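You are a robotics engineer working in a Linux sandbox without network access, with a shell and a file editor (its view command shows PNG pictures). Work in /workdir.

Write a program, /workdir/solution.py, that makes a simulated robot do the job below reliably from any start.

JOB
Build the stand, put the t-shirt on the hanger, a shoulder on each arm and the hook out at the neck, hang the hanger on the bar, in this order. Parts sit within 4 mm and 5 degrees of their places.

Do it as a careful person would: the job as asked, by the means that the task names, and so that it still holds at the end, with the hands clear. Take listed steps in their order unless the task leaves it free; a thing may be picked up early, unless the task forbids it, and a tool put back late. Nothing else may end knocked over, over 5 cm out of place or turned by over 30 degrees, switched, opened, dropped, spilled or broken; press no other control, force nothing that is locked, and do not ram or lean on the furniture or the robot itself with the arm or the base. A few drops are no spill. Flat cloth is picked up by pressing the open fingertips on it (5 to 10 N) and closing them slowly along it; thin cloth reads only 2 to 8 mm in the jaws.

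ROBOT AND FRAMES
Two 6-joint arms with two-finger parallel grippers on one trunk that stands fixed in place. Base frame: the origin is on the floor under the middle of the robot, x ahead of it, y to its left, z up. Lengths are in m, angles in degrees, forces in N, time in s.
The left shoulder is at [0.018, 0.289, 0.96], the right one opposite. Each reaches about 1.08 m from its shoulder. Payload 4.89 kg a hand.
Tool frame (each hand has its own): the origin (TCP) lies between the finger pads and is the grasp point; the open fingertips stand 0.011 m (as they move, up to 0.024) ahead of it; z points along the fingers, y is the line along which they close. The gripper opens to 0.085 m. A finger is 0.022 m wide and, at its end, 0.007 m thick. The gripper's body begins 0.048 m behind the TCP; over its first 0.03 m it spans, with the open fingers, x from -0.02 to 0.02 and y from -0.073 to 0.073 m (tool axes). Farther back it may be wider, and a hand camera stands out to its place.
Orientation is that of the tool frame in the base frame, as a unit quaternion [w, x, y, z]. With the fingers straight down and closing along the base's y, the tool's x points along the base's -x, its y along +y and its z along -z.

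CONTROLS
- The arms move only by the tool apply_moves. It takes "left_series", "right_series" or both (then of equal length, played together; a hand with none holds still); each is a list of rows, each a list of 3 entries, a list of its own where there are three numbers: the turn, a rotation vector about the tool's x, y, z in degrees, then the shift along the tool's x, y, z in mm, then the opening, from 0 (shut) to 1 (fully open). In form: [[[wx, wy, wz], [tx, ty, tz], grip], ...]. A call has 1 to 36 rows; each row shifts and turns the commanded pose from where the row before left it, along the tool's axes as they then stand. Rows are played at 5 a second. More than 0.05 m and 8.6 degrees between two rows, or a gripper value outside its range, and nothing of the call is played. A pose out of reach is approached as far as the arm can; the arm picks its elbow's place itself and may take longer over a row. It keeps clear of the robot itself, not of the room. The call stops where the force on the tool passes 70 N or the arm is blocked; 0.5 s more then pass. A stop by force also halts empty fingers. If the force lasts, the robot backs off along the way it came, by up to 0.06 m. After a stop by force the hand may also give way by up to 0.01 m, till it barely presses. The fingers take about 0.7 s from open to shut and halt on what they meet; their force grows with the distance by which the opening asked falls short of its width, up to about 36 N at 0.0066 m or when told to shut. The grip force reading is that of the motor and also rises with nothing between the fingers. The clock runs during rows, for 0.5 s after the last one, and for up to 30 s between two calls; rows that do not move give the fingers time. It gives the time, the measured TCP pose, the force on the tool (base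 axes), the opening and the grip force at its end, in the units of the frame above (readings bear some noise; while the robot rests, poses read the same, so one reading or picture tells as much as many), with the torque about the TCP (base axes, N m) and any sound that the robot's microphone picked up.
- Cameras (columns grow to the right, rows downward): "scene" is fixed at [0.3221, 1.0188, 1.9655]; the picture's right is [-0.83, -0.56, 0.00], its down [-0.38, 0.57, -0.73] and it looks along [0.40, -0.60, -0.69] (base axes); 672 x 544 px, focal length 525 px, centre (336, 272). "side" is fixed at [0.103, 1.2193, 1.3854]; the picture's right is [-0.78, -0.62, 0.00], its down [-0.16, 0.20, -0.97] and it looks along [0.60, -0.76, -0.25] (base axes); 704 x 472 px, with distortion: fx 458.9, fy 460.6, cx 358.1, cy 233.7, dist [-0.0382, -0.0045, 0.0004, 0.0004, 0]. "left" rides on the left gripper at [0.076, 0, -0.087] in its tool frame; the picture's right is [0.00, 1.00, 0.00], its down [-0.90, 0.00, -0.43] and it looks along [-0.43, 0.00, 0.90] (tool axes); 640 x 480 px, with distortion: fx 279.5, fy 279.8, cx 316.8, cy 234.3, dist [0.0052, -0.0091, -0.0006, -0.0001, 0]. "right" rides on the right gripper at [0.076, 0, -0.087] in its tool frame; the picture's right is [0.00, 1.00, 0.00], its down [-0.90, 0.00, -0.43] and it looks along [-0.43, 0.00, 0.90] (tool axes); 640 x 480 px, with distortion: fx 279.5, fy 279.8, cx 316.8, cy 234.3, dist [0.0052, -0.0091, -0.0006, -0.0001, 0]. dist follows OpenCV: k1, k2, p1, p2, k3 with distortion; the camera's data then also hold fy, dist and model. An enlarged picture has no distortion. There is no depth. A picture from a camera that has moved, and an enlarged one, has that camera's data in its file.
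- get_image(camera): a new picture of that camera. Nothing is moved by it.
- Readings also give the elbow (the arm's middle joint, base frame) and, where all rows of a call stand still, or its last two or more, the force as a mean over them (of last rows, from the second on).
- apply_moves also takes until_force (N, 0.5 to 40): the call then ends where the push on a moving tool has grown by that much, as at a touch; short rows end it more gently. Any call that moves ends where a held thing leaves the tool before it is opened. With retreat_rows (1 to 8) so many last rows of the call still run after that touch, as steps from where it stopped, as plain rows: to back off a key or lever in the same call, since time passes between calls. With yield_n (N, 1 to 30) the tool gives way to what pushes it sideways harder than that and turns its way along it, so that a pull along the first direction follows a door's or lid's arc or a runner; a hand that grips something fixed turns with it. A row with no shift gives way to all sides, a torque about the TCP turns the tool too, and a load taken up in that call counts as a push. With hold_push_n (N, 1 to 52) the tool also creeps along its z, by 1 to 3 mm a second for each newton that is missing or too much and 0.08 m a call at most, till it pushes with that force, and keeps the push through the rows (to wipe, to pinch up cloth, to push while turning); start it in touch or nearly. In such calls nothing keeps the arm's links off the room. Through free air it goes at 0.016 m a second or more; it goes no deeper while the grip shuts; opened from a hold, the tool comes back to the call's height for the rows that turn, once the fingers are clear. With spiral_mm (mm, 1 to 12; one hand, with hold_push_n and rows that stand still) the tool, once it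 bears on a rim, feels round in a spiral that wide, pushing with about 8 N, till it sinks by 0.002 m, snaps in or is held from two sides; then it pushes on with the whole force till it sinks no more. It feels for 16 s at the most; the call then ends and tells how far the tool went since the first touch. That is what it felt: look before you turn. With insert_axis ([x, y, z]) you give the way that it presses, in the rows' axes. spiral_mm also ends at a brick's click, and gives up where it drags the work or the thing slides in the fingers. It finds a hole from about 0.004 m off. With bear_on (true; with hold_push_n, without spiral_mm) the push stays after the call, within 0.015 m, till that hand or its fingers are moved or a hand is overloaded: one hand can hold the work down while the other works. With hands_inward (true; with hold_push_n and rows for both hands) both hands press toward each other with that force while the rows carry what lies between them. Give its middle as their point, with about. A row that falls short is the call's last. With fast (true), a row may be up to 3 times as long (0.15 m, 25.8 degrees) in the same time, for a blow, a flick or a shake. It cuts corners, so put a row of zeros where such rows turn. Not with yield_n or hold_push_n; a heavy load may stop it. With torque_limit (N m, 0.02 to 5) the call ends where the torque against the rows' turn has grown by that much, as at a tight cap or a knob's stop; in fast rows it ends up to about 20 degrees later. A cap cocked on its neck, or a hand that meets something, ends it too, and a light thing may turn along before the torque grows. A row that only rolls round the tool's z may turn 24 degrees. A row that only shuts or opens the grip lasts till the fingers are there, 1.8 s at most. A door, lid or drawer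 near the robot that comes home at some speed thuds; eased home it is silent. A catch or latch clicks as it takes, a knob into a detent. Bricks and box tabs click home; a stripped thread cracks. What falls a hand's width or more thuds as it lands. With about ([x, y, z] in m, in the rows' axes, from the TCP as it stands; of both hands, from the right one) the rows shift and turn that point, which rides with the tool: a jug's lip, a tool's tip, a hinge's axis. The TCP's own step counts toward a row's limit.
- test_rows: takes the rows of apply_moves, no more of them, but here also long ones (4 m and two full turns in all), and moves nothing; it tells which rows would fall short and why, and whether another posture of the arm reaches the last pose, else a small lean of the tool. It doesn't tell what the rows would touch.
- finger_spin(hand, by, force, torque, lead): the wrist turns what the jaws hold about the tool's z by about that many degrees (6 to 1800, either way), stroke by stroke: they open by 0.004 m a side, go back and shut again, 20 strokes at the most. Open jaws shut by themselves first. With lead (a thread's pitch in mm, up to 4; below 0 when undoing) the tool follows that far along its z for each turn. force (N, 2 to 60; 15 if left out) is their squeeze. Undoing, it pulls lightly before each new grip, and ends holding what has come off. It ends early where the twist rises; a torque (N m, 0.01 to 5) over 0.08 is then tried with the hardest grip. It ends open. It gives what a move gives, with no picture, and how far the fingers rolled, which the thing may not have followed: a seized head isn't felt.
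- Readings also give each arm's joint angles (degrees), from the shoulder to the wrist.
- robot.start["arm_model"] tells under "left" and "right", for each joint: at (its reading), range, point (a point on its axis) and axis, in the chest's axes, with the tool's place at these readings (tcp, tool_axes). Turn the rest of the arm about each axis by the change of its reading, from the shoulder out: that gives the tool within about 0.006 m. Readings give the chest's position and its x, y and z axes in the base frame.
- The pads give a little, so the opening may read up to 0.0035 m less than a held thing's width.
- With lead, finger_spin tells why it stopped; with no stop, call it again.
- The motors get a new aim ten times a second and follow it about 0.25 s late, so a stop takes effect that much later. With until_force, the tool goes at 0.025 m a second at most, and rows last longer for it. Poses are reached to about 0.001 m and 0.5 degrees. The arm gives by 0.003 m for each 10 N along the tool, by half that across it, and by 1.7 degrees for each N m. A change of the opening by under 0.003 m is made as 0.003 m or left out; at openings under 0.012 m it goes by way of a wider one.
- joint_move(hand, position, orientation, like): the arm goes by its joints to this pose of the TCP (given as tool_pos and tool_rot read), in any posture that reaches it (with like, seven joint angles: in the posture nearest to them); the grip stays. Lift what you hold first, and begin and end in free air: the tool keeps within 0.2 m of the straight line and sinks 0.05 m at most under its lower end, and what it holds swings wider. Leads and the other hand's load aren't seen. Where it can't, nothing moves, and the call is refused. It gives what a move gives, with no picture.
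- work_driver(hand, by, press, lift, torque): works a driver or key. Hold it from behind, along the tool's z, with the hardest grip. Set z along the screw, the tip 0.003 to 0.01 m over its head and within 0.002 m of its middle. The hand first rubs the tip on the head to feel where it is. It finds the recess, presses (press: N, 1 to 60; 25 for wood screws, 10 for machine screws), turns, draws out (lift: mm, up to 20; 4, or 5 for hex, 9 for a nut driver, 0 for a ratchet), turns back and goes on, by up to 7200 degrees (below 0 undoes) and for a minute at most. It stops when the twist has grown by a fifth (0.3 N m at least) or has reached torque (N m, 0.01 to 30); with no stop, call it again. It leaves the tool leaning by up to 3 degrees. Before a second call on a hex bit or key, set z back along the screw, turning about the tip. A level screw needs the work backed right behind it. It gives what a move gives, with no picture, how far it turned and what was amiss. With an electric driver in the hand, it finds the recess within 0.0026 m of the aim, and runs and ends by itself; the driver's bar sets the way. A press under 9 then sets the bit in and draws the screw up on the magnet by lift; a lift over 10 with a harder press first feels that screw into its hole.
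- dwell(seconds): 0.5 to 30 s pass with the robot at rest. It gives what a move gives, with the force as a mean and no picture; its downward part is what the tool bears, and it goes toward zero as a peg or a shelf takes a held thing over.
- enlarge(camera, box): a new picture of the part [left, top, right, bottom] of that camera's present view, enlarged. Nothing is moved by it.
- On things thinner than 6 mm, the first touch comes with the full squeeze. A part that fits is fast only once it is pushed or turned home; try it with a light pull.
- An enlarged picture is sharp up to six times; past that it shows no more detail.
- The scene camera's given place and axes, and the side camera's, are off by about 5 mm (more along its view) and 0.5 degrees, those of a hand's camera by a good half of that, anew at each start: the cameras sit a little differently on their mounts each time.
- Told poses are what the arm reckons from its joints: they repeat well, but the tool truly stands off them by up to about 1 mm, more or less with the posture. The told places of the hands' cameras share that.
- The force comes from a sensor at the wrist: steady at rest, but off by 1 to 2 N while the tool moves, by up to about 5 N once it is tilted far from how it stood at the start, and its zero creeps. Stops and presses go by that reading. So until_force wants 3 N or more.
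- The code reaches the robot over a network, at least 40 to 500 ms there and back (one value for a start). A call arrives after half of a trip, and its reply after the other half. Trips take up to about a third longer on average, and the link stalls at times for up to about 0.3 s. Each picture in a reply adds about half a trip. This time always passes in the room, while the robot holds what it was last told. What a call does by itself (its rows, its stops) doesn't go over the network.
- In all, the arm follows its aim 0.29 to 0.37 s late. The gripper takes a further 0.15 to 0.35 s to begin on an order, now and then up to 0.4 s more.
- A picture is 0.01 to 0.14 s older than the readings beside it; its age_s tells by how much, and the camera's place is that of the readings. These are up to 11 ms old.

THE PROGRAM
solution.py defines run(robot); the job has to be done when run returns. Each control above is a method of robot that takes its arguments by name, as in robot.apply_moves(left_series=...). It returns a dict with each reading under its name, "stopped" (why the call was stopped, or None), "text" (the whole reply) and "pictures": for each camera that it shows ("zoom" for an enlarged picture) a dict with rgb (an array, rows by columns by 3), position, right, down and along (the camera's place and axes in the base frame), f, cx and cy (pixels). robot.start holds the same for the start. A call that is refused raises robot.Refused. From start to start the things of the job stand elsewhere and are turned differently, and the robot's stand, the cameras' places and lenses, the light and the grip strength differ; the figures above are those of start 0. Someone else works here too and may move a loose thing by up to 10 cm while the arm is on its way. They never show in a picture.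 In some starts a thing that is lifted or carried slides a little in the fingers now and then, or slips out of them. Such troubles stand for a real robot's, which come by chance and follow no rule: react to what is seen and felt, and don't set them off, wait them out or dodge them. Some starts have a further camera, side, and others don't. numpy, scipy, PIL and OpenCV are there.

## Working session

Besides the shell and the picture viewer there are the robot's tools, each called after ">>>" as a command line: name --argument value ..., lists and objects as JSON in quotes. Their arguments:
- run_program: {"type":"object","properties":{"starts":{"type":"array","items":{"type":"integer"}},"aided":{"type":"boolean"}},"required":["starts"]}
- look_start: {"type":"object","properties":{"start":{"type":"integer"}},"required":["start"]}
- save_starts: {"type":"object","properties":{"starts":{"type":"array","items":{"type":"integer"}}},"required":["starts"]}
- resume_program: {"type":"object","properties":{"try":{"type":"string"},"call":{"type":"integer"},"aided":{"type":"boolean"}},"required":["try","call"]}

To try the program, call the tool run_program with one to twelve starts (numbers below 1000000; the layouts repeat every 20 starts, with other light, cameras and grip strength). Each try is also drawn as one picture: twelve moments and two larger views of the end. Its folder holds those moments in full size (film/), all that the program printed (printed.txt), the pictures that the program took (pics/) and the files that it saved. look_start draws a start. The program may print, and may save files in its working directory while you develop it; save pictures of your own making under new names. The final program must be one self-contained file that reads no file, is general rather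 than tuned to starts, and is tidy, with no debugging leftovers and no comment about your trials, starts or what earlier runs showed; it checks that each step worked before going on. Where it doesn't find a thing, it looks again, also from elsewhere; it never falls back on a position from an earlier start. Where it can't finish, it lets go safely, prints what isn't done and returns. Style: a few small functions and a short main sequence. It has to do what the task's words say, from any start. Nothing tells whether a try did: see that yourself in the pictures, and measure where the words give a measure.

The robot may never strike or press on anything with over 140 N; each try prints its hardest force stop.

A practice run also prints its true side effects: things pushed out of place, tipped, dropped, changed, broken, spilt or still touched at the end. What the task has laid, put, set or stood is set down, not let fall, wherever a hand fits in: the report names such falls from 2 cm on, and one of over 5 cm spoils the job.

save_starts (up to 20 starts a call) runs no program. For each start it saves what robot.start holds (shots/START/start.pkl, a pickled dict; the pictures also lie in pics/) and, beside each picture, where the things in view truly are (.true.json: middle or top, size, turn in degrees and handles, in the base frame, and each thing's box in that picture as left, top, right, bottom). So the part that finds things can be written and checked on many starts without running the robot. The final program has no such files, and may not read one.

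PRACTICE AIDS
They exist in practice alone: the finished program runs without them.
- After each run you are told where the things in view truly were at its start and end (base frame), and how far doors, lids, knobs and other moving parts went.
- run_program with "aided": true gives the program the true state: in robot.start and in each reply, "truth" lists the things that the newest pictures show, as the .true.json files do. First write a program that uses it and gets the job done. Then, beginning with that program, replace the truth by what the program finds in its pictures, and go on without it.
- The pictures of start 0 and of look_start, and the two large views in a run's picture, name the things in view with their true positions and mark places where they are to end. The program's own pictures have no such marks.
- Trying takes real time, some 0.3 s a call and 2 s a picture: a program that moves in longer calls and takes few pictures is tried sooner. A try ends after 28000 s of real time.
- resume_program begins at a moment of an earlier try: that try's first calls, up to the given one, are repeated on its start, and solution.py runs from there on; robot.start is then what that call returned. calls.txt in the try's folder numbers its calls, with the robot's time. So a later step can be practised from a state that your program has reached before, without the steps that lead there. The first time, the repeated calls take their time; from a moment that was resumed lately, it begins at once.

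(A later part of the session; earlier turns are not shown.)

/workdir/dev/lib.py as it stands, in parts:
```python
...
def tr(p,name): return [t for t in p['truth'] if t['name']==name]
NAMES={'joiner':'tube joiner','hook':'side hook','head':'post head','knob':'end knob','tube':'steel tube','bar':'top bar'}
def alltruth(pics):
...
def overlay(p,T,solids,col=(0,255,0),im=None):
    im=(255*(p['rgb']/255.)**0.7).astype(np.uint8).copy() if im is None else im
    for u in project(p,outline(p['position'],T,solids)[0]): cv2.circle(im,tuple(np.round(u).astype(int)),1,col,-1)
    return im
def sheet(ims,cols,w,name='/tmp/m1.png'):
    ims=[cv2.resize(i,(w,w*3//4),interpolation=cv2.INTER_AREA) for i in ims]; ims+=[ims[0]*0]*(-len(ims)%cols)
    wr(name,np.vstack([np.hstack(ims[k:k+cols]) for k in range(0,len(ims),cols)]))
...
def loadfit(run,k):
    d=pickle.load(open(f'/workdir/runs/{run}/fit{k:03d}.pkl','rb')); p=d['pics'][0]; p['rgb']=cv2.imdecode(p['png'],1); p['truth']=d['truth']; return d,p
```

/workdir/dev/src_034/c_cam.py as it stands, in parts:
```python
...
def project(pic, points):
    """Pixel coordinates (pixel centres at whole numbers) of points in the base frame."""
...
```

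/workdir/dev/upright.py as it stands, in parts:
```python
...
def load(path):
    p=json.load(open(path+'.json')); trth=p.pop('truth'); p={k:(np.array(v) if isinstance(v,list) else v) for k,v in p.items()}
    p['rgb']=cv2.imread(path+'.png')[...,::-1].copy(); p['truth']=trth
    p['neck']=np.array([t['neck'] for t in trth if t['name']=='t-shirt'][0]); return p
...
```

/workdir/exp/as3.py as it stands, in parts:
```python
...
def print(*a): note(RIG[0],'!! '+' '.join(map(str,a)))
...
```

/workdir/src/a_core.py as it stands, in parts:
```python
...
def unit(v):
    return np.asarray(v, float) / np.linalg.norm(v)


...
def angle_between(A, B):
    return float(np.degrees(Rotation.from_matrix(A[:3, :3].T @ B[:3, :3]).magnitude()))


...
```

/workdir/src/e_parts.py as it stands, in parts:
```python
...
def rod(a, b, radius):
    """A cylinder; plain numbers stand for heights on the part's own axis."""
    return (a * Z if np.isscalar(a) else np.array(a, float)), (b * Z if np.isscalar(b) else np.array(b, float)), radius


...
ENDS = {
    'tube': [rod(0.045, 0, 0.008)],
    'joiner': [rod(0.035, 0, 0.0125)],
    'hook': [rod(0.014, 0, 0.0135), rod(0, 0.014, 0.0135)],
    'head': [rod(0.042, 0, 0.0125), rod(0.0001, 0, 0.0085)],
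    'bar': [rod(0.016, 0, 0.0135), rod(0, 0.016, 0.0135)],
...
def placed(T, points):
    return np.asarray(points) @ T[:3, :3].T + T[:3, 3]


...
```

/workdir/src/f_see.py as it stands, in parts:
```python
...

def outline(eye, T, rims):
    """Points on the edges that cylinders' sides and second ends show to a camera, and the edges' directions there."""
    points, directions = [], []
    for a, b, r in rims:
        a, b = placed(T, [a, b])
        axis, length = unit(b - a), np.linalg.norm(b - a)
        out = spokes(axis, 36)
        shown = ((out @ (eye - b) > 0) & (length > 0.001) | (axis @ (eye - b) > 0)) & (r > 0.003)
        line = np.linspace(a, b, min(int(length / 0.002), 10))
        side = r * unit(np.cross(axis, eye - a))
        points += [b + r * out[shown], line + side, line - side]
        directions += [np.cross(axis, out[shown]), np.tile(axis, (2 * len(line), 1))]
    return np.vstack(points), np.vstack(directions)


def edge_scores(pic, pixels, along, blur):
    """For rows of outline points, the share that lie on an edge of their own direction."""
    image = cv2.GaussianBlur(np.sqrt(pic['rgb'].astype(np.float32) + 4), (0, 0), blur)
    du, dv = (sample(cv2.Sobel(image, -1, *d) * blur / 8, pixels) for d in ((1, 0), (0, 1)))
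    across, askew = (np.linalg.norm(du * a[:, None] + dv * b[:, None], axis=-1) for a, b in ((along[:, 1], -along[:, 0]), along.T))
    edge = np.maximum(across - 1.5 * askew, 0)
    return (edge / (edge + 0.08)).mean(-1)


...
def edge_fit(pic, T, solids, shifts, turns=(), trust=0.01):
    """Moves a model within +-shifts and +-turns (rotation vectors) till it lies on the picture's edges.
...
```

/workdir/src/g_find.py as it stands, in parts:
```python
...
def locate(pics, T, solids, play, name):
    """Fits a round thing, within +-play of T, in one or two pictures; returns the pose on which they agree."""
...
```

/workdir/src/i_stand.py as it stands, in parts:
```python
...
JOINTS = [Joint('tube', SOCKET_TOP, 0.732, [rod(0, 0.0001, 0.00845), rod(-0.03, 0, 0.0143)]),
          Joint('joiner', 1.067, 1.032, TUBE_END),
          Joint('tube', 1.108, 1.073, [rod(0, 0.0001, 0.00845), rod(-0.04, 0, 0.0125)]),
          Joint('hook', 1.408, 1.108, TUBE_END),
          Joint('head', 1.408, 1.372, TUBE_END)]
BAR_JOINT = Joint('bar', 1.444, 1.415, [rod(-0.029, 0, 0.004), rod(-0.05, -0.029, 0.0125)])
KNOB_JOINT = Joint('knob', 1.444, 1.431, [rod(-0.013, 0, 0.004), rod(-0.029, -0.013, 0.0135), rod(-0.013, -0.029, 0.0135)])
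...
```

View /workdir/runs/036_start247/a.png

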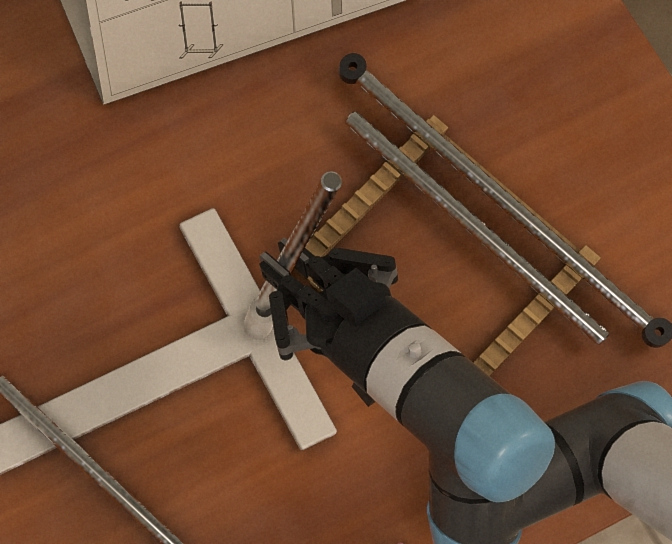

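```bash
cd /workdir; python3 - <<'E'
exec(open('dev/lib.py').read())
for k in list(range(15,19))+list(range(23,27))+list(range(31,35))+list(range(39,43))+list(range(47,51)):
    d,p=loadfit('035_start247',k); t=[t for t in d['truth'] if t['name']=='steel tube' and t['centre'][2]>0.95][0]
    print(k,d['T'][:2,2],d['R'][:2,2],d['R'][:3,3],round(d['score'],2),'tool',d['tools'][1][:3,3],d['tools'][1][2,:3],'sight',unit(d['R'][:3,3]-p['position']).round(2),t['centre'],t['tilt'])
E
```

```text
15 [-0.0018  0.0024] [-0.0202 -0.0105] [ 0.8943 -0.2878  0.818 ] 0.59 tool [ 0.8877 -0.2873  0.9431] [-0.8645  0.0015 -0.5026] sight [ 0.54 -0.76 -0.37] [0.893, -0.287, 0.985] 0
16 [-0.0018  0.0024] [-0.0054 -0.0053] [ 0.8943 -0.2874  0.8175] 0.83 tool [ 0.8877 -0.2873  0.9431] [-0.8645  0.0015 -0.5026] sight [ 0.9  -0.42 -0.13] [0.893, -0.287, 0.985] 0
17 [-0.0018  0.0024] [-0.0027  0.0017] [ 0.894  -0.2879  0.8182] 0.63 tool [ 0.8877 -0.2873  0.9431] [-0.8645  0.0015 -0.5026] sight [ 0.54 -0.76 -0.37] [0.893, -0.287, 0.985] 0
18 [-0.0018  0.0024] [-0.0077 -0.0103] [ 0.8943 -0.2874  0.8175] 0.87 tool [ 0.8877 -0.2873  0.9431] [-0.8645  0.0015 -0.5026] sight [ 0.9  -0.42 -0.13] [0.893, -0.287, 0.985] 0
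23 [0.0018 0.0025] [0.0243 0.0146] [ 0.9008 -0.2886  0.816 ] 0.59 tool [ 0.8962 -0.2868  0.9419] [-0.8619 -0.0053 -0.507 ] sight [ 0.43 -0.82 -0.37] [0.902, -0.286, 0.983] 0
24 [0.0018 0.0025] [0.0009 0.0005] [ 0.8999 -0.2866  0.8165] 0.81 tool [ 0.8962 -0.2868  0.9419] [-0.8619 -0.0053 -0.507 ] sight [ 0.91 -0.4  -0.14] [0.902, -0.286, 0.983] 0
25 [0.0018 0.0025] [0.0814 0.047 ] [ 0.8975 -0.288   0.8167] 0.61 tool [ 0.8962 -0.2868  0.9419] [-0.8619 -0.0053 -0.507 ] sight [ 0.42 -0.82 -0.37] [0.902, -0.286, 0.983] 0
26 [0.0018 0.0025] [-0.0001 -0.0019] [ 0.8999 -0.2866  0.8165] 0.84 tool [ 0.8962 -0.2868  0.9419] [-0.8619 -0.0053 -0.507 ] sight [ 0.91 -0.4  -0.14] [0.902, -0.286, 0.983] 0
31 [ 0.0034 -0.0019] [0.0557 0.028 ] [ 0.8918 -0.2872  0.8169] 0.62 tool [ 0.8854 -0.2886  0.941 ] [-0.8861 -0.0106 -0.4634] sight [ 0.45 -0.81 -0.38] [0.889, -0.288, 0.983] 3
32 [ 0.0034 -0.0019] [ 0.0033 -0.002 ] [ 0.8911 -0.2859  0.8173] 0.82 tool [ 0.8854 -0.2886  0.941 ] [-0.8861 -0.0106 -0.4634] sight [ 0.92 -0.37 -0.13] [0.889, -0.288, 0.983] 3
33 [ 0.0034 -0.0019] [0.0539 0.027 ] [ 0.8911 -0.286   0.8175] 0.61 tool [ 0.8854 -0.2886  0.941 ] [-0.8861 -0.0106 -0.4634] sight [ 0.45 -0.81 -0.38] [0.889, -0.288, 0.983] 3
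34 [ 0.0034 -0.0019] [ 0.0006 -0.0089] [ 0.8913 -0.2855  0.8171] 0.82 tool [ 0.8854 -0.2886  0.941 ] [-0.8861 -0.0106 -0.4634] sight [ 0.92 -0.37 -0.13] [0.889, -0.288, 0.983] 3
39 [0.0028 0.0029] [-0.0588 -0.0326] [ 0.9063 -0.2887  0.8167] 0.63 tool [ 0.8907 -0.2886  0.9409] [-0.9011 -0.0249 -0.4329] sight [ 0.49 -0.79 -0.37] [0.893, -0.288, 0.983] 5
40 [0.0028 0.0029] [-0.0043 -0.0128] [ 0.9065 -0.2889  0.8166] 0.78 tool [ 0.8907 -0.2886  0.9409] [-0.9011 -0.0249 -0.4329] sight [ 0.91 -0.4  -0.13] [0.893, -0.288, 0.983] 5
41 [0.0028 0.0029] [-0.0581 -0.0322] [ 0.9065 -0.2889  0.8166] 0.71 tool [ 0.8907 -0.2886  0.9409] [-0.9011 -0.0249 -0.4329] sight [ 0.49 -0.79 -0.37] [0.893, -0.288, 0.983] 5
42 [0.0028 0.0029] [-0.0042 -0.0128] [ 0.9065 -0.2889  0.8166] 0.84 tool [ 0.8907 -0.2886  0.9409] [-0.9011 -0.0249 -0.4329] sight [ 0.91 -0.4  -0.13] [0.893, -0.288, 0.983] 5
47 [0.0032 0.0016] [-0.0467 -0.0227] [ 0.9054 -0.2968  0.8134] 0.57 tool [ 0.8892 -0.2845  0.9423] [-0.883  -0.0297 -0.4684] sight [ 0.41 -0.83 -0.38] [0.893, -0.283, 0.984] 3
48 [0.0032 0.0016] [0.0105 0.0174] [ 0.9002 -0.2862  0.8179] 0.83 tool [ 0.8892 -0.2845  0.9423] [-0.883  -0.0297 -0.4684] sight [ 0.9  -0.42 -0.12] [0.893, -0.283, 0.984] 3
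49 [0.0032 0.0016] [-0.0404 -0.0197] [ 0.9003 -0.2863  0.8182] 0.69 tool [ 0.8892 -0.2845  0.9423] [-0.883  -0.0297 -0.4684] sight [ 0.41 -0.83 -0.38] [0.893, -0.283, 0.984] 3
50 [0.0032 0.0016] [0.0083 0.0126] [ 0.9002 -0.2861  0.8178] 0.84 tool [ 0.8892 -0.2845  0.9423] [-0.883  -0.0297 -0.4684] sight [ 0.9  -0.42 -0.12] [0.893, -0.283, 0.984] 3
```

```bash
cd /workdir; python3 - <<'E'
exec(open('dev/lib.py').read())
ims=[]
for k in (17,25,33,41):
    d,p=loadfit('035_start247',k); im=overlay(p,d['R'],d['solids']); h,w=im.shape[:2]; ims.append(im[h//2:,w//4:3*w//4])
sheet(ims,2,560)
E
```

```text
(no output)
```

View /tmp/m1.png

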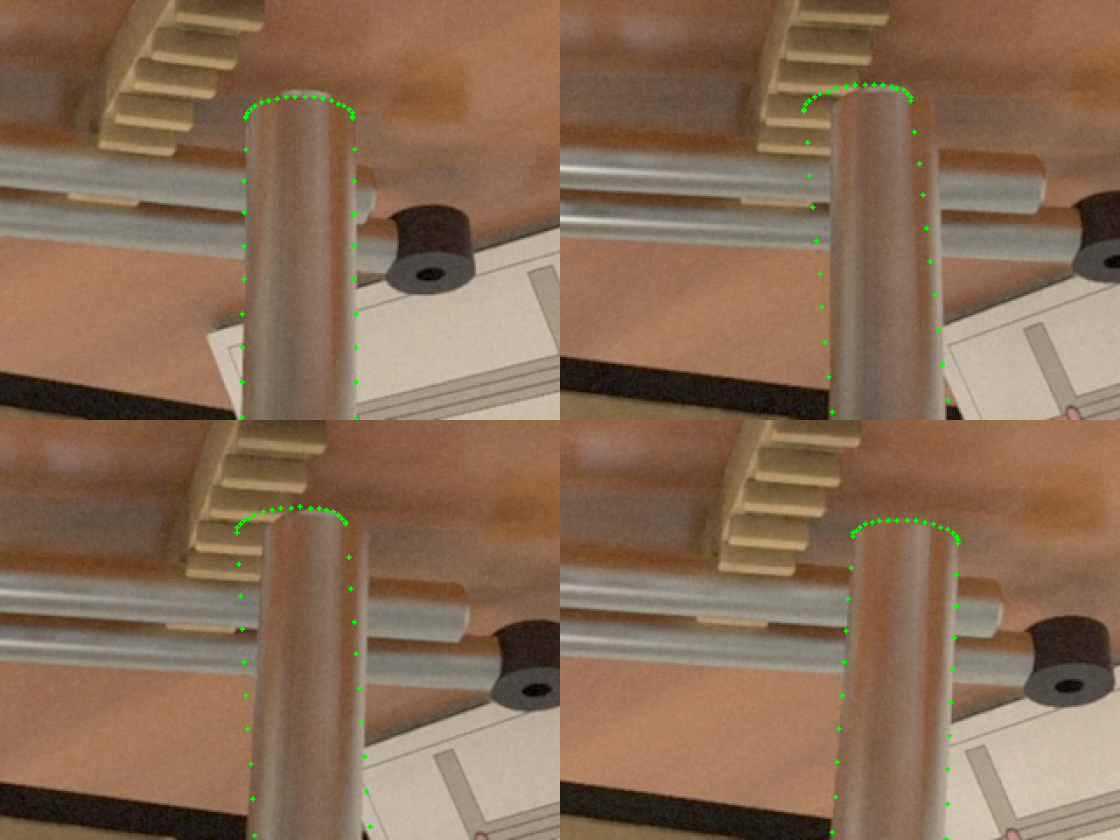

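```bash
cd /workdir; ls runs | cut -c1-3 | uniq -c | tail -12 | tr '\n' ' '; ls runs/03[0-5]_*/fit*.pkl | wc -l; cat > /tmp/reg.py <<'E'
exec(open('dev/lib.py').read())
src=open('src/f_see.py').read(); a=src.index('def outline'); b=src.index('def edge_scores')
exec(src[a:b].replace('0.002), 10)','0.002), 22)'))
from multiprocessing import Pool
def name(s):
    for k,v in list(ENDS.items())+[(f'mouth{i}',j.shape) for i,j in enumerate(JOINTS+[BAR_JOINT,KNOB_JOINT])]:
        if len(v)==len(s) and all(np.allclose(x[0],y[0]) and np.allclose(x[1],y[1]) and x[2]==y[2] for x,y in zip(v,s)): return k
def f(path):
    run=path.split('/')[1]; k=int(path[-7:-4]); d,p=loadfit(run,k); n=name(d['solids'])
    if n not in('tube','mouth1','mouth0','mouth2','joiner','head','mouth5') or len(d['shifts'])!=2 or abs(np.linalg.norm(d['shifts'][0])-0.004)>1e-6: return None
    s,R=edge_fit(p,d['T'],d['solids'],d['shifts'],d['turns'])
    return run,k,n,d['score'],s,angle_between(d['T'],d['R']),angle_between(d['T'],R),np.linalg.norm((R-d['R'])[:2,3])*1000,(R-d['R'])[2,3]*1000,R
cv2.setNumThreads(1)
with Pool(2) as P: res=[r for r in P.map(f,sorted(glob.glob('runs/03[45]_*/fit*.pkl')),20) if r]
pickle.dump(res,open('/tmp/reg.pkl','wb'))
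for n in sorted({r[2] for r in res}):
    a=np.array([r[3:9] for r in res if r[2]==n]); print(n,len(a),'score p2/med',np.percentile(a[:,:2],[2,50],axis=0).round(2).ravel(),'lean>2',(a[:,2:4]>2).sum(0),'p90',np.percentile(a[:,2:4],90,axis=0).round(1),'moved>0.7',(a[:,4]>0.7).sum(),'dz>1',(abs(a[:,5])>1).sum())
E
time python3 /tmp/reg.py
```

```text
     12 025      12 026       1 027      12 028      12 029      12 030       1 031       1 032       1 033      12 034      12 035       1 036 4476
head 80 score p2/med [0.52 0.47 0.78 0.72] lean>2 [16 18] p90 [2.8 2.8] moved>0.7 15 dz>1 4
joiner 108 score p2/med [0.69 0.68 0.96 0.96] lean>2 [15 14] p90 [2.6 2.5] moved>0.7 2 dz>1 0
mouth0 120 score p2/med [0.83 0.82 0.9  0.9 ] lean>2 [0 0] p90 [0.7 0.7] moved>0.7 0 dz>1 0
mouth1 282 score p2/med [0.29 0.26 0.7  0.73] lean>2 [20 20] p90 [1.5 1.6] moved>0.7 10 dz>1 3
mouth2 98 score p2/med [0.85 0.87 0.92 0.93] lean>2 [4 4] p90 [0.8 0.8] moved>0.7 0 dz>1 0
mouth5 32 score p2/med [0.53 0.53 0.68 0.68] lean>2 [0 0] p90 [1.4 1.4] moved>0.7 0 dz>1 0
tube 218 score p2/med [0.55 0.61 0.77 0.81] lean>2 [18 19] p90 [1.8 1.9] moved>0.7 5 dz>1 4
real	0m27.644s
user	0m49.111s
sys	0m4.445s
```

```bash
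cd /workdir; cat > /tmp/reg2.py <<'E'
exec(open('dev/lib.py').read())
res=pickle.load(open('/tmp/reg.pkl','rb')); ims=[]
for r in res:
    if r[2] in sys.argv[1:] and (r[7]>0.7 or abs(r[8])>1) and r[3]>0.42:
        d,p=loadfit(r[0],r[1]); im=overlay(p,d['R'],d['solids'],(255,0,0)); im=overlay(p,r[9],d['solids'],(0,255,0),im)
        c=project(p,placed(r[9],(d['solids'][0][0]+d['solids'][0][1])/2)); s=p['f']*0.04/np.linalg.norm(p['position']-r[9][:3,3])
        im=cv2.getRectSubPix(im,(int(2*s),int(1.5*s)),tuple(map(float,c))); im=cv2.resize(im,(400,300)); cv2.putText(im,f'{r[0][-3:]} {r[1]} {r[3]:.2f} {r[4]:.2f}',(3,15),0,0.5,(255,255,0)); ims.append(im)
print(len(ims)); sheet(ims[:16],4,400)
E
python3 /tmp/reg2.py tube mouth1; cp /tmp/m1.png /tmp/m2.png; python3 /tmp/reg2.py head
```

```text
17
15
```

View /tmp/m2.png

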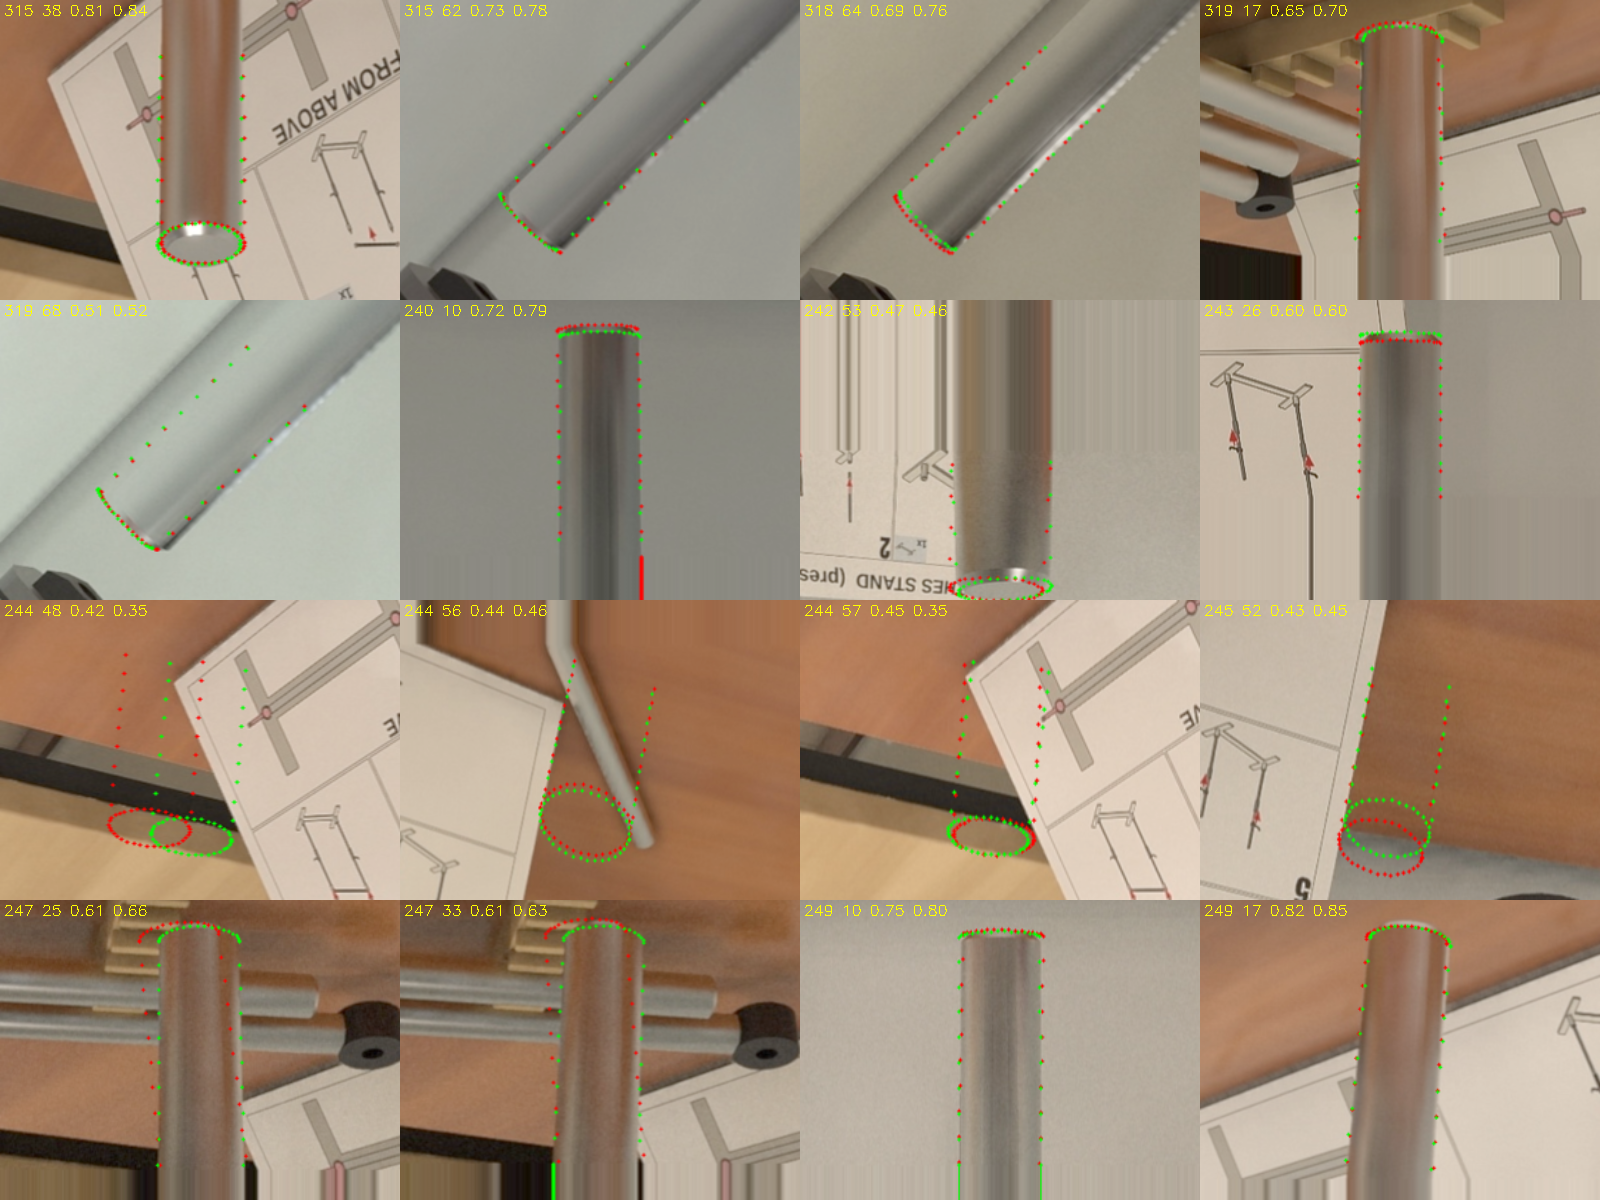

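View /tmp/m1.png

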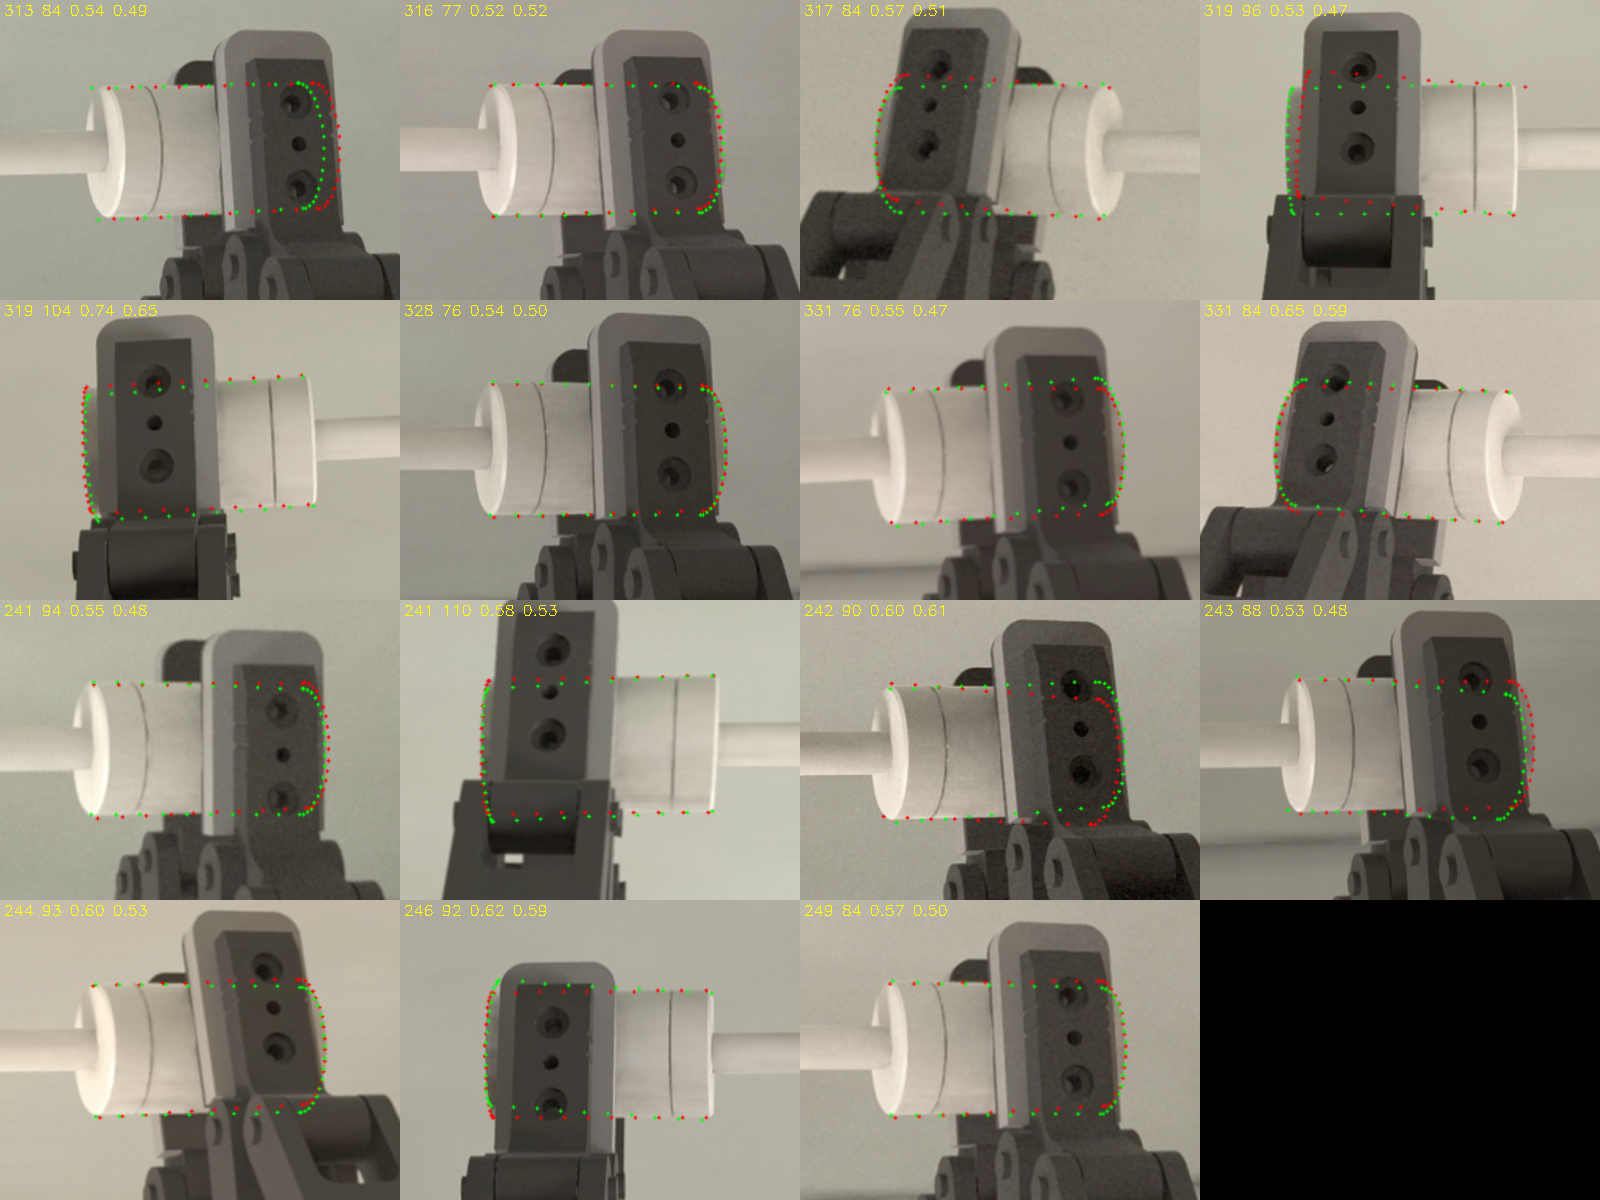

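```bash
cd /workdir; sed -i 's/min(int(length \/ 0.002), 10)/min(int(length \/ 0.002), 22)/' src/f_see.py; grep -n "edge_fit(" src/k_hanger.py src/j_shirt.py; cat > /tmp/reg3.py <<'E'
exec(open('dev/lib.py').read())
from multiprocessing import Pool
V={'old':ENDS['head'],'a':ENDS['head']+[rod(0.028,0.043,0.0125),rod(0.046,0.07,0.004)],
   'b':[rod(0.004,0,0.0125),rod(0.0001,0,0.0085),rod(0.026,0.043,0.0125),rod(0.046,0.07,0.004)]}
def f(path):
    run=path.split('/')[1]; k=int(path[-7:-4]); d=pickle.load(open(path,'rb')); s=d['solids']
    if not(len(s)==2 and np.allclose(s[0][0],0.042*Z)) or len(d['shifts'])!=3: return None
    (d,p),(d2,p2)=loadfit(run,k),loadfit(run,k+1); out={}
    t=[t for t in d['truth'] or [] if t['name']=='post head' and t['centre'][2]>1.45]
    for n,v in V.items():
        sc=[]; g=globals(); ef=g['edge_fit']
        def e(*a,**k): r=ef(*a,**k); sc.append(r[0]); return r
        g['edge_fit']=e
        try: R=locate([p,p2],d['T'],v,[0.014,0.014,0.012],'h')
        except Failed: R=None
        g['edge_fit']=ef
        out[n]=R,sc[-2:]
    return run,k,d['T'],t,out,d['tools'][int(d['held']['left'] is None)]
cv2.setNumThreads(1)
with Pool(2) as P: res=[r for r in P.map(f,sorted(glob.glob('runs/03[0-5]_*/fit*.pkl')+glob.glob('runs/02[89]_*/fit*.pkl')),20) if r]
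pickle.dump(res,open('/tmp/reg3.pkl','wb'))
for n in V:
    ok=[r for r in res if r[4][n][0] is not None]
    a=np.array([[angle_between(r[2],r[4][n][0]),*r[4][n][1],*((r[4][n][0]-r[2])[:3,3]@r[5][:3,:3]*1000)] for r in ok])
    print(n,len(res),len(ok),'lean p50/90/max',np.percentile(a[:,0],[50,90,100]).round(2),'scores',np.percentile(a[:,1:3],[0,5,50],axis=0).T.round(2).tolist(),'sd',a[:,3:].std(0).round(2),a[:,3:].mean(0).round(2))
E
time python3 /tmp/reg3.py
```

```text
src/k_hanger.py:37:    score, P = max((edge_fit(pic, guess.pose, SOLIDS['hanger'], [0.02 * X, 0.02 * Y], [6 * Z]) for guess in guesses), key=lambda fit: fit[0])
src/k_hanger.py:78:    score, H = edge_fit(rig.picture('right'), H, FIRST_ARM, [0.002 * y], [12 * x, 16 * z])
src/k_hanger.py:193:    score, P = edge_fit(zoom_on(rig, 'left', placed(P, 0.02 * X), 0.14), P, hook, [0.005 * x, 0.006 * z], [12 * y, 15 * z])
old 65 65 lean p50/90/max [1.06 2.26 3.12] scores [[0.79, 0.8, 0.83], [0.43, 0.47, 0.53]] sd [1.14 0.72 1.6 ] [-0.54  0.02  0.28]
a 65 64 lean p50/90/max [0.47 1.12 2.76] scores [[0.57, 0.58, 0.66], [0.42, 0.44, 0.48]] sd [1.09 0.69 1.29] [-0.18  0.01 -0.04]
b 65 65 lean p50/90/max [0.44 1.02 2.26] scores [[0.56, 0.57, 0.64], [0.43, 0.46, 0.5]] sd [1.07 0.67 1.13] [-0.16  0.   -0.02]
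real	0m56.477s
user	1m42.454s
sys	0m7.091s
```

```bash
cd /workdir; cat dev/ed.py; cat > /tmp/reg4.py <<'E'
exec(open('dev/lib.py').read())
out={}
for path in sorted(glob.glob('runs/03[0-5]_*/fit*.pkl')+glob.glob('runs/02[89]_*/fit*.pkl')):
    d=pickle.load(open(path,'rb')); s=d['solids']
    if len(d['shifts'])!=2 or abs(np.linalg.norm(d['shifts'][0])-0.004)>1e-6: continue
    for k,v in ENDS.items():
        if len(v)==len(s) and all(np.allclose(x[0],y[0]) and np.allclose(x[1],y[1]) and x[2]==y[2] for x,y in zip(v,s)): out.setdefault(k,[]).append((angle_between(d['T'],d['R']),d['score'],path[5:17]+path[-7:-4]))
for k,v in out.items():
    a=np.array([x[:2] for x in v]); print(k,len(a),np.percentile(a[:,0],[50,90,97,100]).round(1),np.percentile(a[:,1],[0,3,50]).round(2),[(x[2][:3]+x[2][9:],round(x[0],1),round(float(x[1]),2)) for x in v if x[0]>3.5][:14])
E
python3 /tmp/reg4.py
```

```text
def sub(f,a,b,n=1):
    f='/workdir/'+f; s=open(f).read(); assert s.count(a)>=1,(f,a); open(f,'w').write(s.replace(a,b) if n==0 else s.replace(a,b,n))
def cut(f,start,end,new):
    f='/workdir/'+f; s=open(f).read(); i=s.index(start); j=s.index(end,i) if end else len(s); open(f,'w').write(s[:i]+new+s[j:])
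A,B,C,D,E_,F,G,H,S,J=['src/'+n+'.py' for n in 'a_core b_kin c_cam d_plan e_parts f_see g_find h_hold i_stand j_shirt'.split()]
tube 316 [0.4 1.6 3.7 6. ] [0.39 0.61 0.77] [('030301017', 4.3, 0.69), ('030303051', 3.5, 0.82), ('035242065', 4.0, 0.51), ('035245080', 3.9, 0.54), ('035245088', 4.8, 0.51), ('035246059', 5.0, 0.9), ('035247025', 5.6, 0.61), ('035247033', 3.6, 0.61), ('035247041', 4.3, 0.71), ('035248052', 6.0, 0.82), ('035249017', 4.9, 0.82), ('035249018', 4.0, 0.65)]
joiner 156 [0.4 2.  6.5 6.7] [0.51 0.71 0.96] [('034314051', 3.7, 0.97), ('035240026', 3.6, 0.97), ('035242042', 6.4, 0.51), ('035242050', 6.6, 0.67), ('035242058', 6.5, 0.84), ('035244036', 6.5, 0.72), ('035244044', 6.6, 0.89), ('035245035', 6.6, 0.81), ('035245036', 6.7, 0.78), ('035245043', 6.1, 0.97)]
hook 132 [1.2 2.3 2.9 5.1] [0.38 0.61 0.8 ] [('034316061', 5.1, 0.78)]
head 130 [0.9 2.9 4.3 5.3] [0.5  0.52 0.78] [('030300084', 4.3, 0.54), ('034316076', 4.1, 0.83), ('034317084', 4.3, 0.57), ('034319096', 5.0, 0.53), ('034328084', 4.6, 0.58), ('035242090', 4.2, 0.6), ('035246084', 5.3, 0.56)]
bar 62 [0.9 5.1 7.1 8.3] [0.1  0.14 0.85] [('030308098', 6.0, 0.16), ('030308111', 6.9, 0.52), ('030308126', 4.4, 0.17), ('030308139', 8.3, 0.48), ('030308140', 5.1, 0.16), ('030310097', 5.9, 0.92), ('035249105', 8.1, 0.35), ('035249106', 6.9, 0.47)]
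knob 124 [1.1 3.5 5.4 7.3] [0.62 0.68 0.84] [('030301107', 4.1, 0.9), ('030302115', 5.5, 0.88), ('030302116', 3.6, 0.72), ('034314137', 7.3, 0.9), ('034318114', 3.8, 0.71), ('034325106', 3.5, 0.69), ('034331106', 5.0, 0.76), ('035241132', 5.0, 0.71), ('035243118', 4.1, 0.62), ('035251106', 5.7, 0.69), ('035251114', 5.3, 0.73), ('035251129', 4.4, 0.93), ('035251130', 6.4, 0.69)]
```

```bash
cd /workdir; cat > /tmp/kn.py <<'E'
exec(open('dev/lib.py').read())
ims=[]
for run in sys.argv[1:]:
  for path in sorted(glob.glob(f'runs/{run}/fit*.pkl')):
    k=int(path[-7:-4]); d=pickle.load(open(path,'rb')); s=d['solids']
    if len(d['shifts'])!=2 or abs(np.linalg.norm(d['shifts'][0])-0.004)>1e-6 or s[0][2]!=0.0104: continue
    d,p=loadfit(run,k); m,_=loadfit(run,k-4)
    t=[(t['centre'],t['tilt']) for t in d['truth'] if t['name']=='end knob' and t['centre'][2]>1.47]
    print(run[-3:],k,d['R'][:3,3],d['R'][:2,2].round(3),round(d['score'],2),'pin',m['R'][:3,3],round(m['score'],2),t)
    im=overlay(p,d['R'],s); im=overlay(p,m['R'],m['solids'],(255,0,0),im)
    c=project(p,d['R'][:3,3]-0.012*Z); s=p['f']*0.055/np.linalg.norm(p['position']-d['R'][:3,3])
    im=cv2.getRectSubPix(im,(int(2*s),int(1.5*s)),tuple(map(float,c))); im=cv2.resize(im,(400,300)); cv2.putText(im,f'{run[-3:]} {k}',(3,15),0,0.5,(255,255,0)); ims.append(im)
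sheet(ims[:16],4,400)
E
python3 /tmp/kn.py 035_start251 035_start250
```

```text
251 105 [0.8824 0.1734 1.4812] [0.01 0.02] 0.89 pin [0.8768 0.1768 1.4446] 0.75 [([0.878, 0.177, 1.495], 3)]
251 106 [0.8824 0.1736 1.4813] [-0.075  0.046] 0.69 pin [0.8768 0.1772 1.4448] 0.73 [([0.878, 0.177, 1.495], 3)]
251 113 [0.88   0.177  1.4795] [0.015 0.037] 0.83 pin [0.8778 0.1767 1.4444] 0.79 [([0.874, 0.18, 1.492], 3)]
251 114 [0.8801 0.1768 1.4792] [-0.072  0.039] 0.73 pin [0.878  0.1774 1.4448] 0.7 [([0.874, 0.18, 1.492], 3)]
251 121 [0.8778 0.1781 1.4779] [0.003 0.014] 0.67 pin [0.8778 0.1771 1.4441] 0.78 [([0.873, 0.181, 1.491], 5)]
251 122 [0.878  0.1777 1.4772] [-0.029  0.019] 0.7 pin [0.8781 0.1778 1.4443] 0.67 [([0.873, 0.181, 1.491], 5)]
251 129 [0.8798 0.175  1.4787] [0.019 0.061] 0.93 pin [0.8765 0.1769 1.4446] 0.72 [([0.878, 0.177, 1.494], 2)]
251 130 [0.8834 0.1737 1.4811] [-0.086  0.054] 0.69 pin [0.8768 0.1774 1.4442] 0.75 [([0.878, 0.177, 1.494], 2)]
251 137 [0.8728 0.1787 1.4775] [0.001 0.006] 0.91 pin [0.8767 0.1769 1.4443] 0.79 [([0.872, 0.179, 1.493], 2)]
251 138 [0.8729 0.1786 1.4775] [-0.042  0.034] 0.7 pin [0.8769 0.1774 1.4444] 0.69 [([0.872, 0.179, 1.493], 2)]
251 145 [ 0.9225 -0.2182  1.477 ] [-0.005  0.016] 0.9 pin [ 0.9246 -0.2208  1.4446] 0.74 [([0.922, -0.218, 1.493], 0)]
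251 146 [ 0.9224 -0.2182  1.477 ] [0.003 0.   ] 0.87 pin [ 0.9239 -0.2214  1.4453] 0.6 [([0.922, -0.218, 1.493], 0)]
250 125 [0.928  0.161  1.4782] [ 0.001 -0.017] 0.89 pin [0.9301 0.1598 1.445 ] 0.73 [([0.928, 0.161, 1.494], 0)]
250 126 [0.9276 0.1613 1.4783] [ 0.004 -0.006] 0.74 pin [0.9298 0.1602 1.4445] 0.62 [([0.928, 0.161, 1.494], 0)]
250 133 [ 0.8955 -0.2358  1.4779] [-0.008  0.036] 0.87 pin [ 0.8899 -0.2374  1.4437] 0.75 [([0.895, -0.236, 1.495], 1)]
250 134 [ 0.8946 -0.2365  1.4798] [-0.025 -0.014] 0.7 pin [ 0.8896 -0.2387  1.446 ] 0.57 [([0.895, -0.236, 1.495], 1)]
```

View /tmp/m1.png

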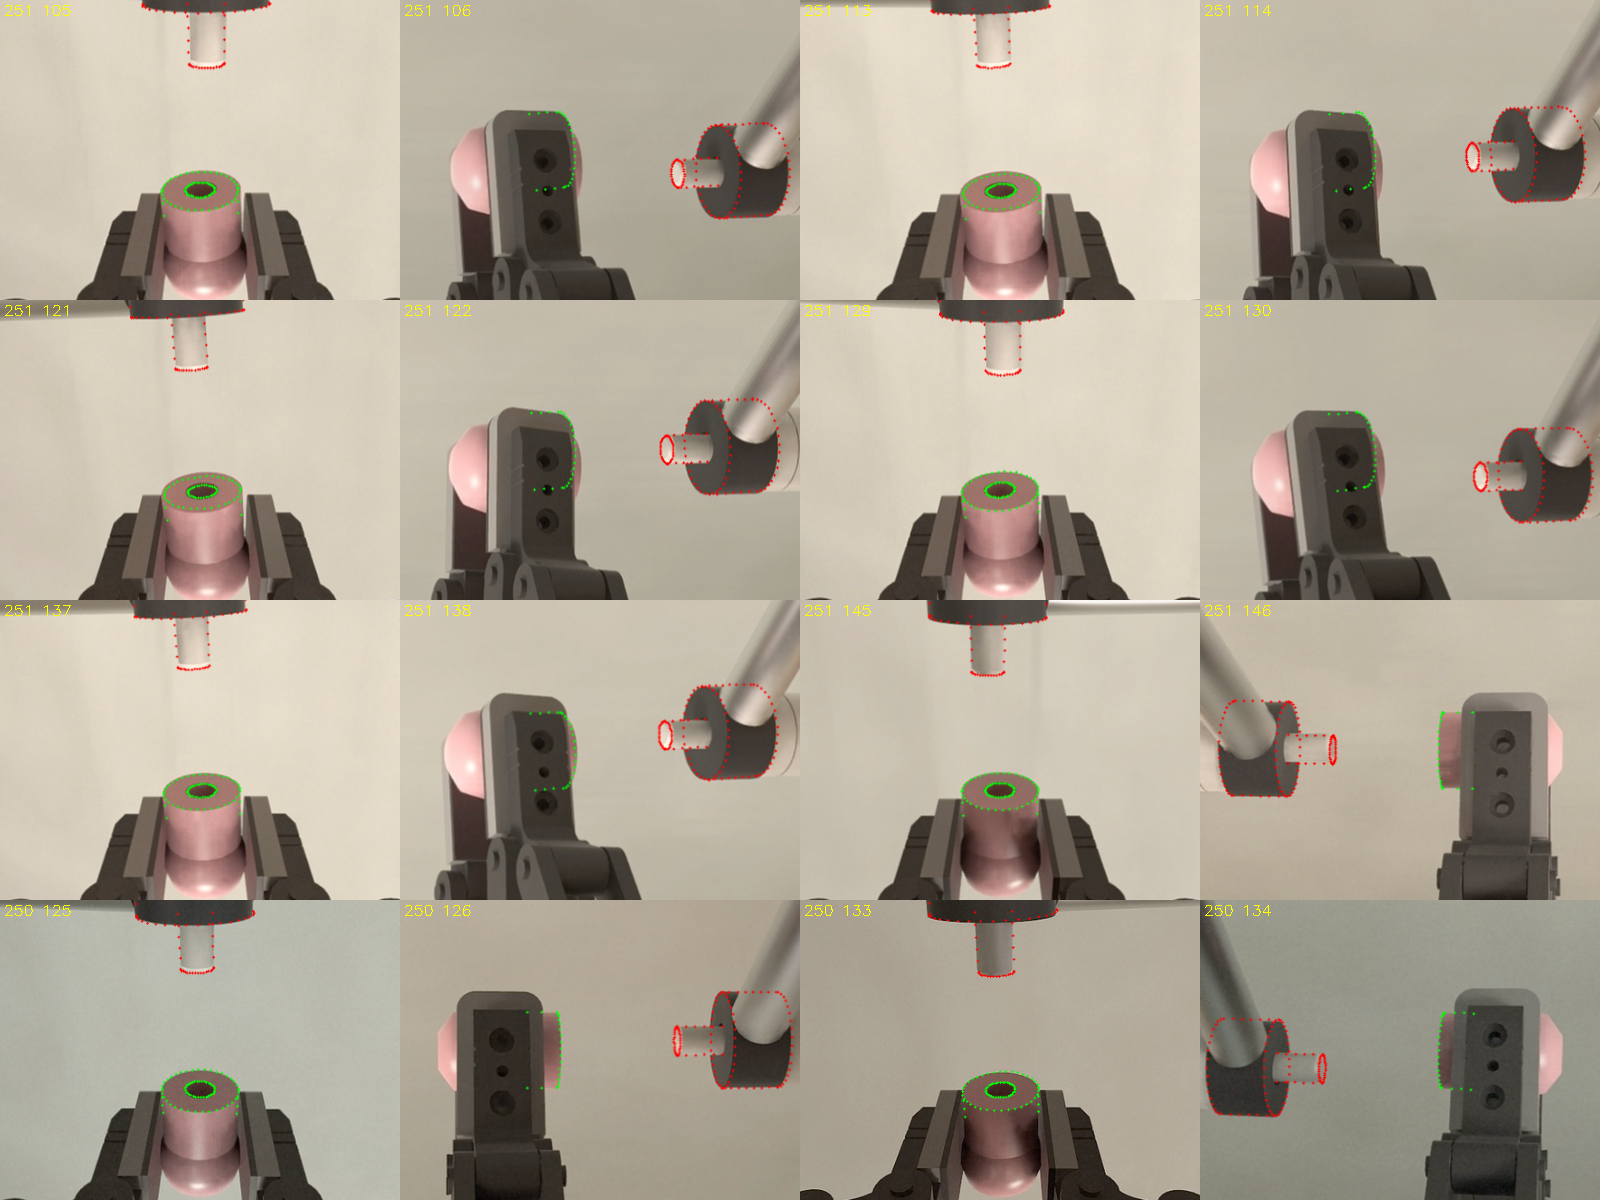

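```bash
cd /workdir; awk '$2>1215 && $2<1345 {printf "%s:%s(%.1f)%s ", $1,$2,$2-p,substr($4,1,1)} {p=$2}' runs/035_start250/calls.txt; echo; grep -A12 't=1188.9' runs/035_start250/log.txt | cut -c11-200; grep -h "left the tool" runs/0[23]*/log.txt | grep -v travel | grep -v '!!' | cut -c11-110 | wc -l;  grep -l "did not click" runs/*/log.txt; grep -h "heard" runs/03[04]*/log.txt | sed 's/.*\[.\(.*heard[^]]*\)\].*/\1/' | sed 's/[0-9.]\+/N/g' | sort | uniq -c | sort -rn | head
```

```text
463:1218.9(4.9)a 464:1220.8(1.9)a 465:1221.3(0.5)e 466:1226.8(5.5)a 467:1227.3(0.5)e 468:1229.5(2.2)a 469:1234.8(5.3)a 470:1236.6(1.8)a 471:1239.4(2.8)a 472:1244.9(5.5)a 473:1246.9(2.0)a 474:1248.2(1.3)a 475:1249.9(1.7)a 476:1254.2(4.3)a 477:1259.1(4.9)a 478:1259.5(0.4)e 479:1262.0(2.5)a 480:1266.4(4.4)a 481:1268.2(1.8)a 482:1270.2(2.0)a 483:1275.7(5.5)a 484:1277.5(1.8)a 485:1278.0(0.5)e 486:1283.7(5.7)a 487:1284.1(0.4)e 488:1286.3(2.2)a 489:1291.8(5.5)a 490:1293.7(1.9)a 491:1296.0(2.3)a 492:1297.2(1.2)a 493:1298.6(1.4)a 494:1300.9(2.3)a 495:1302.1(1.2)a 496:1303.4(1.3)a 497:1306.2(2.8)a 498:1307.8(1.6)a 499:1313.8(6.0)a 500:1315.7(1.9)a 501:1316.9(1.2)a 502:1318.5(1.6)a 503:1320.7(2.2)a 504:1322.1(1.4)a 505:1329.3(7.2)a 506:1337.3(8.0)a 507:1339.3(2.0)a 508:1343.1(3.8)a 
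t=1188.9] OK 
t=1244.9]    stop stopped in row 23 (left hand): the force on the tool changed by as much as was asked; the commanded pose now l ['heard: snap'] 
t=1339.3] !! the right knob did not click 
t=1362.4] pick left hanger 1.00 err [1,4,1] y-96 t90 gap 0.0063 
t=1379.6] DROP hanger 
t=1401.5]   landed knob[944,-129,733]y-173t102 hanger[646,122,722]y-69t90 
t=1425.1] pick left hanger 1.00 err [1,3,1] y-69 t90 gap 0.0063 
t=1425.1] !! the left hand cannot reach [1.02 0.41 0.83]; trying again 
t=1425.1] !! the hanger is not in sight; trying again 
t=1425.1] !! the hanger is not in sight; trying again 
t=1425.1] END Failed('the hanger is not in sight') 
28
runs/035_start250/log.txt
     37 heard: snap'
      7 heard: thud'
      1 heard: thud, thud, thud, thud'
      1 heard: thud, thud'
```

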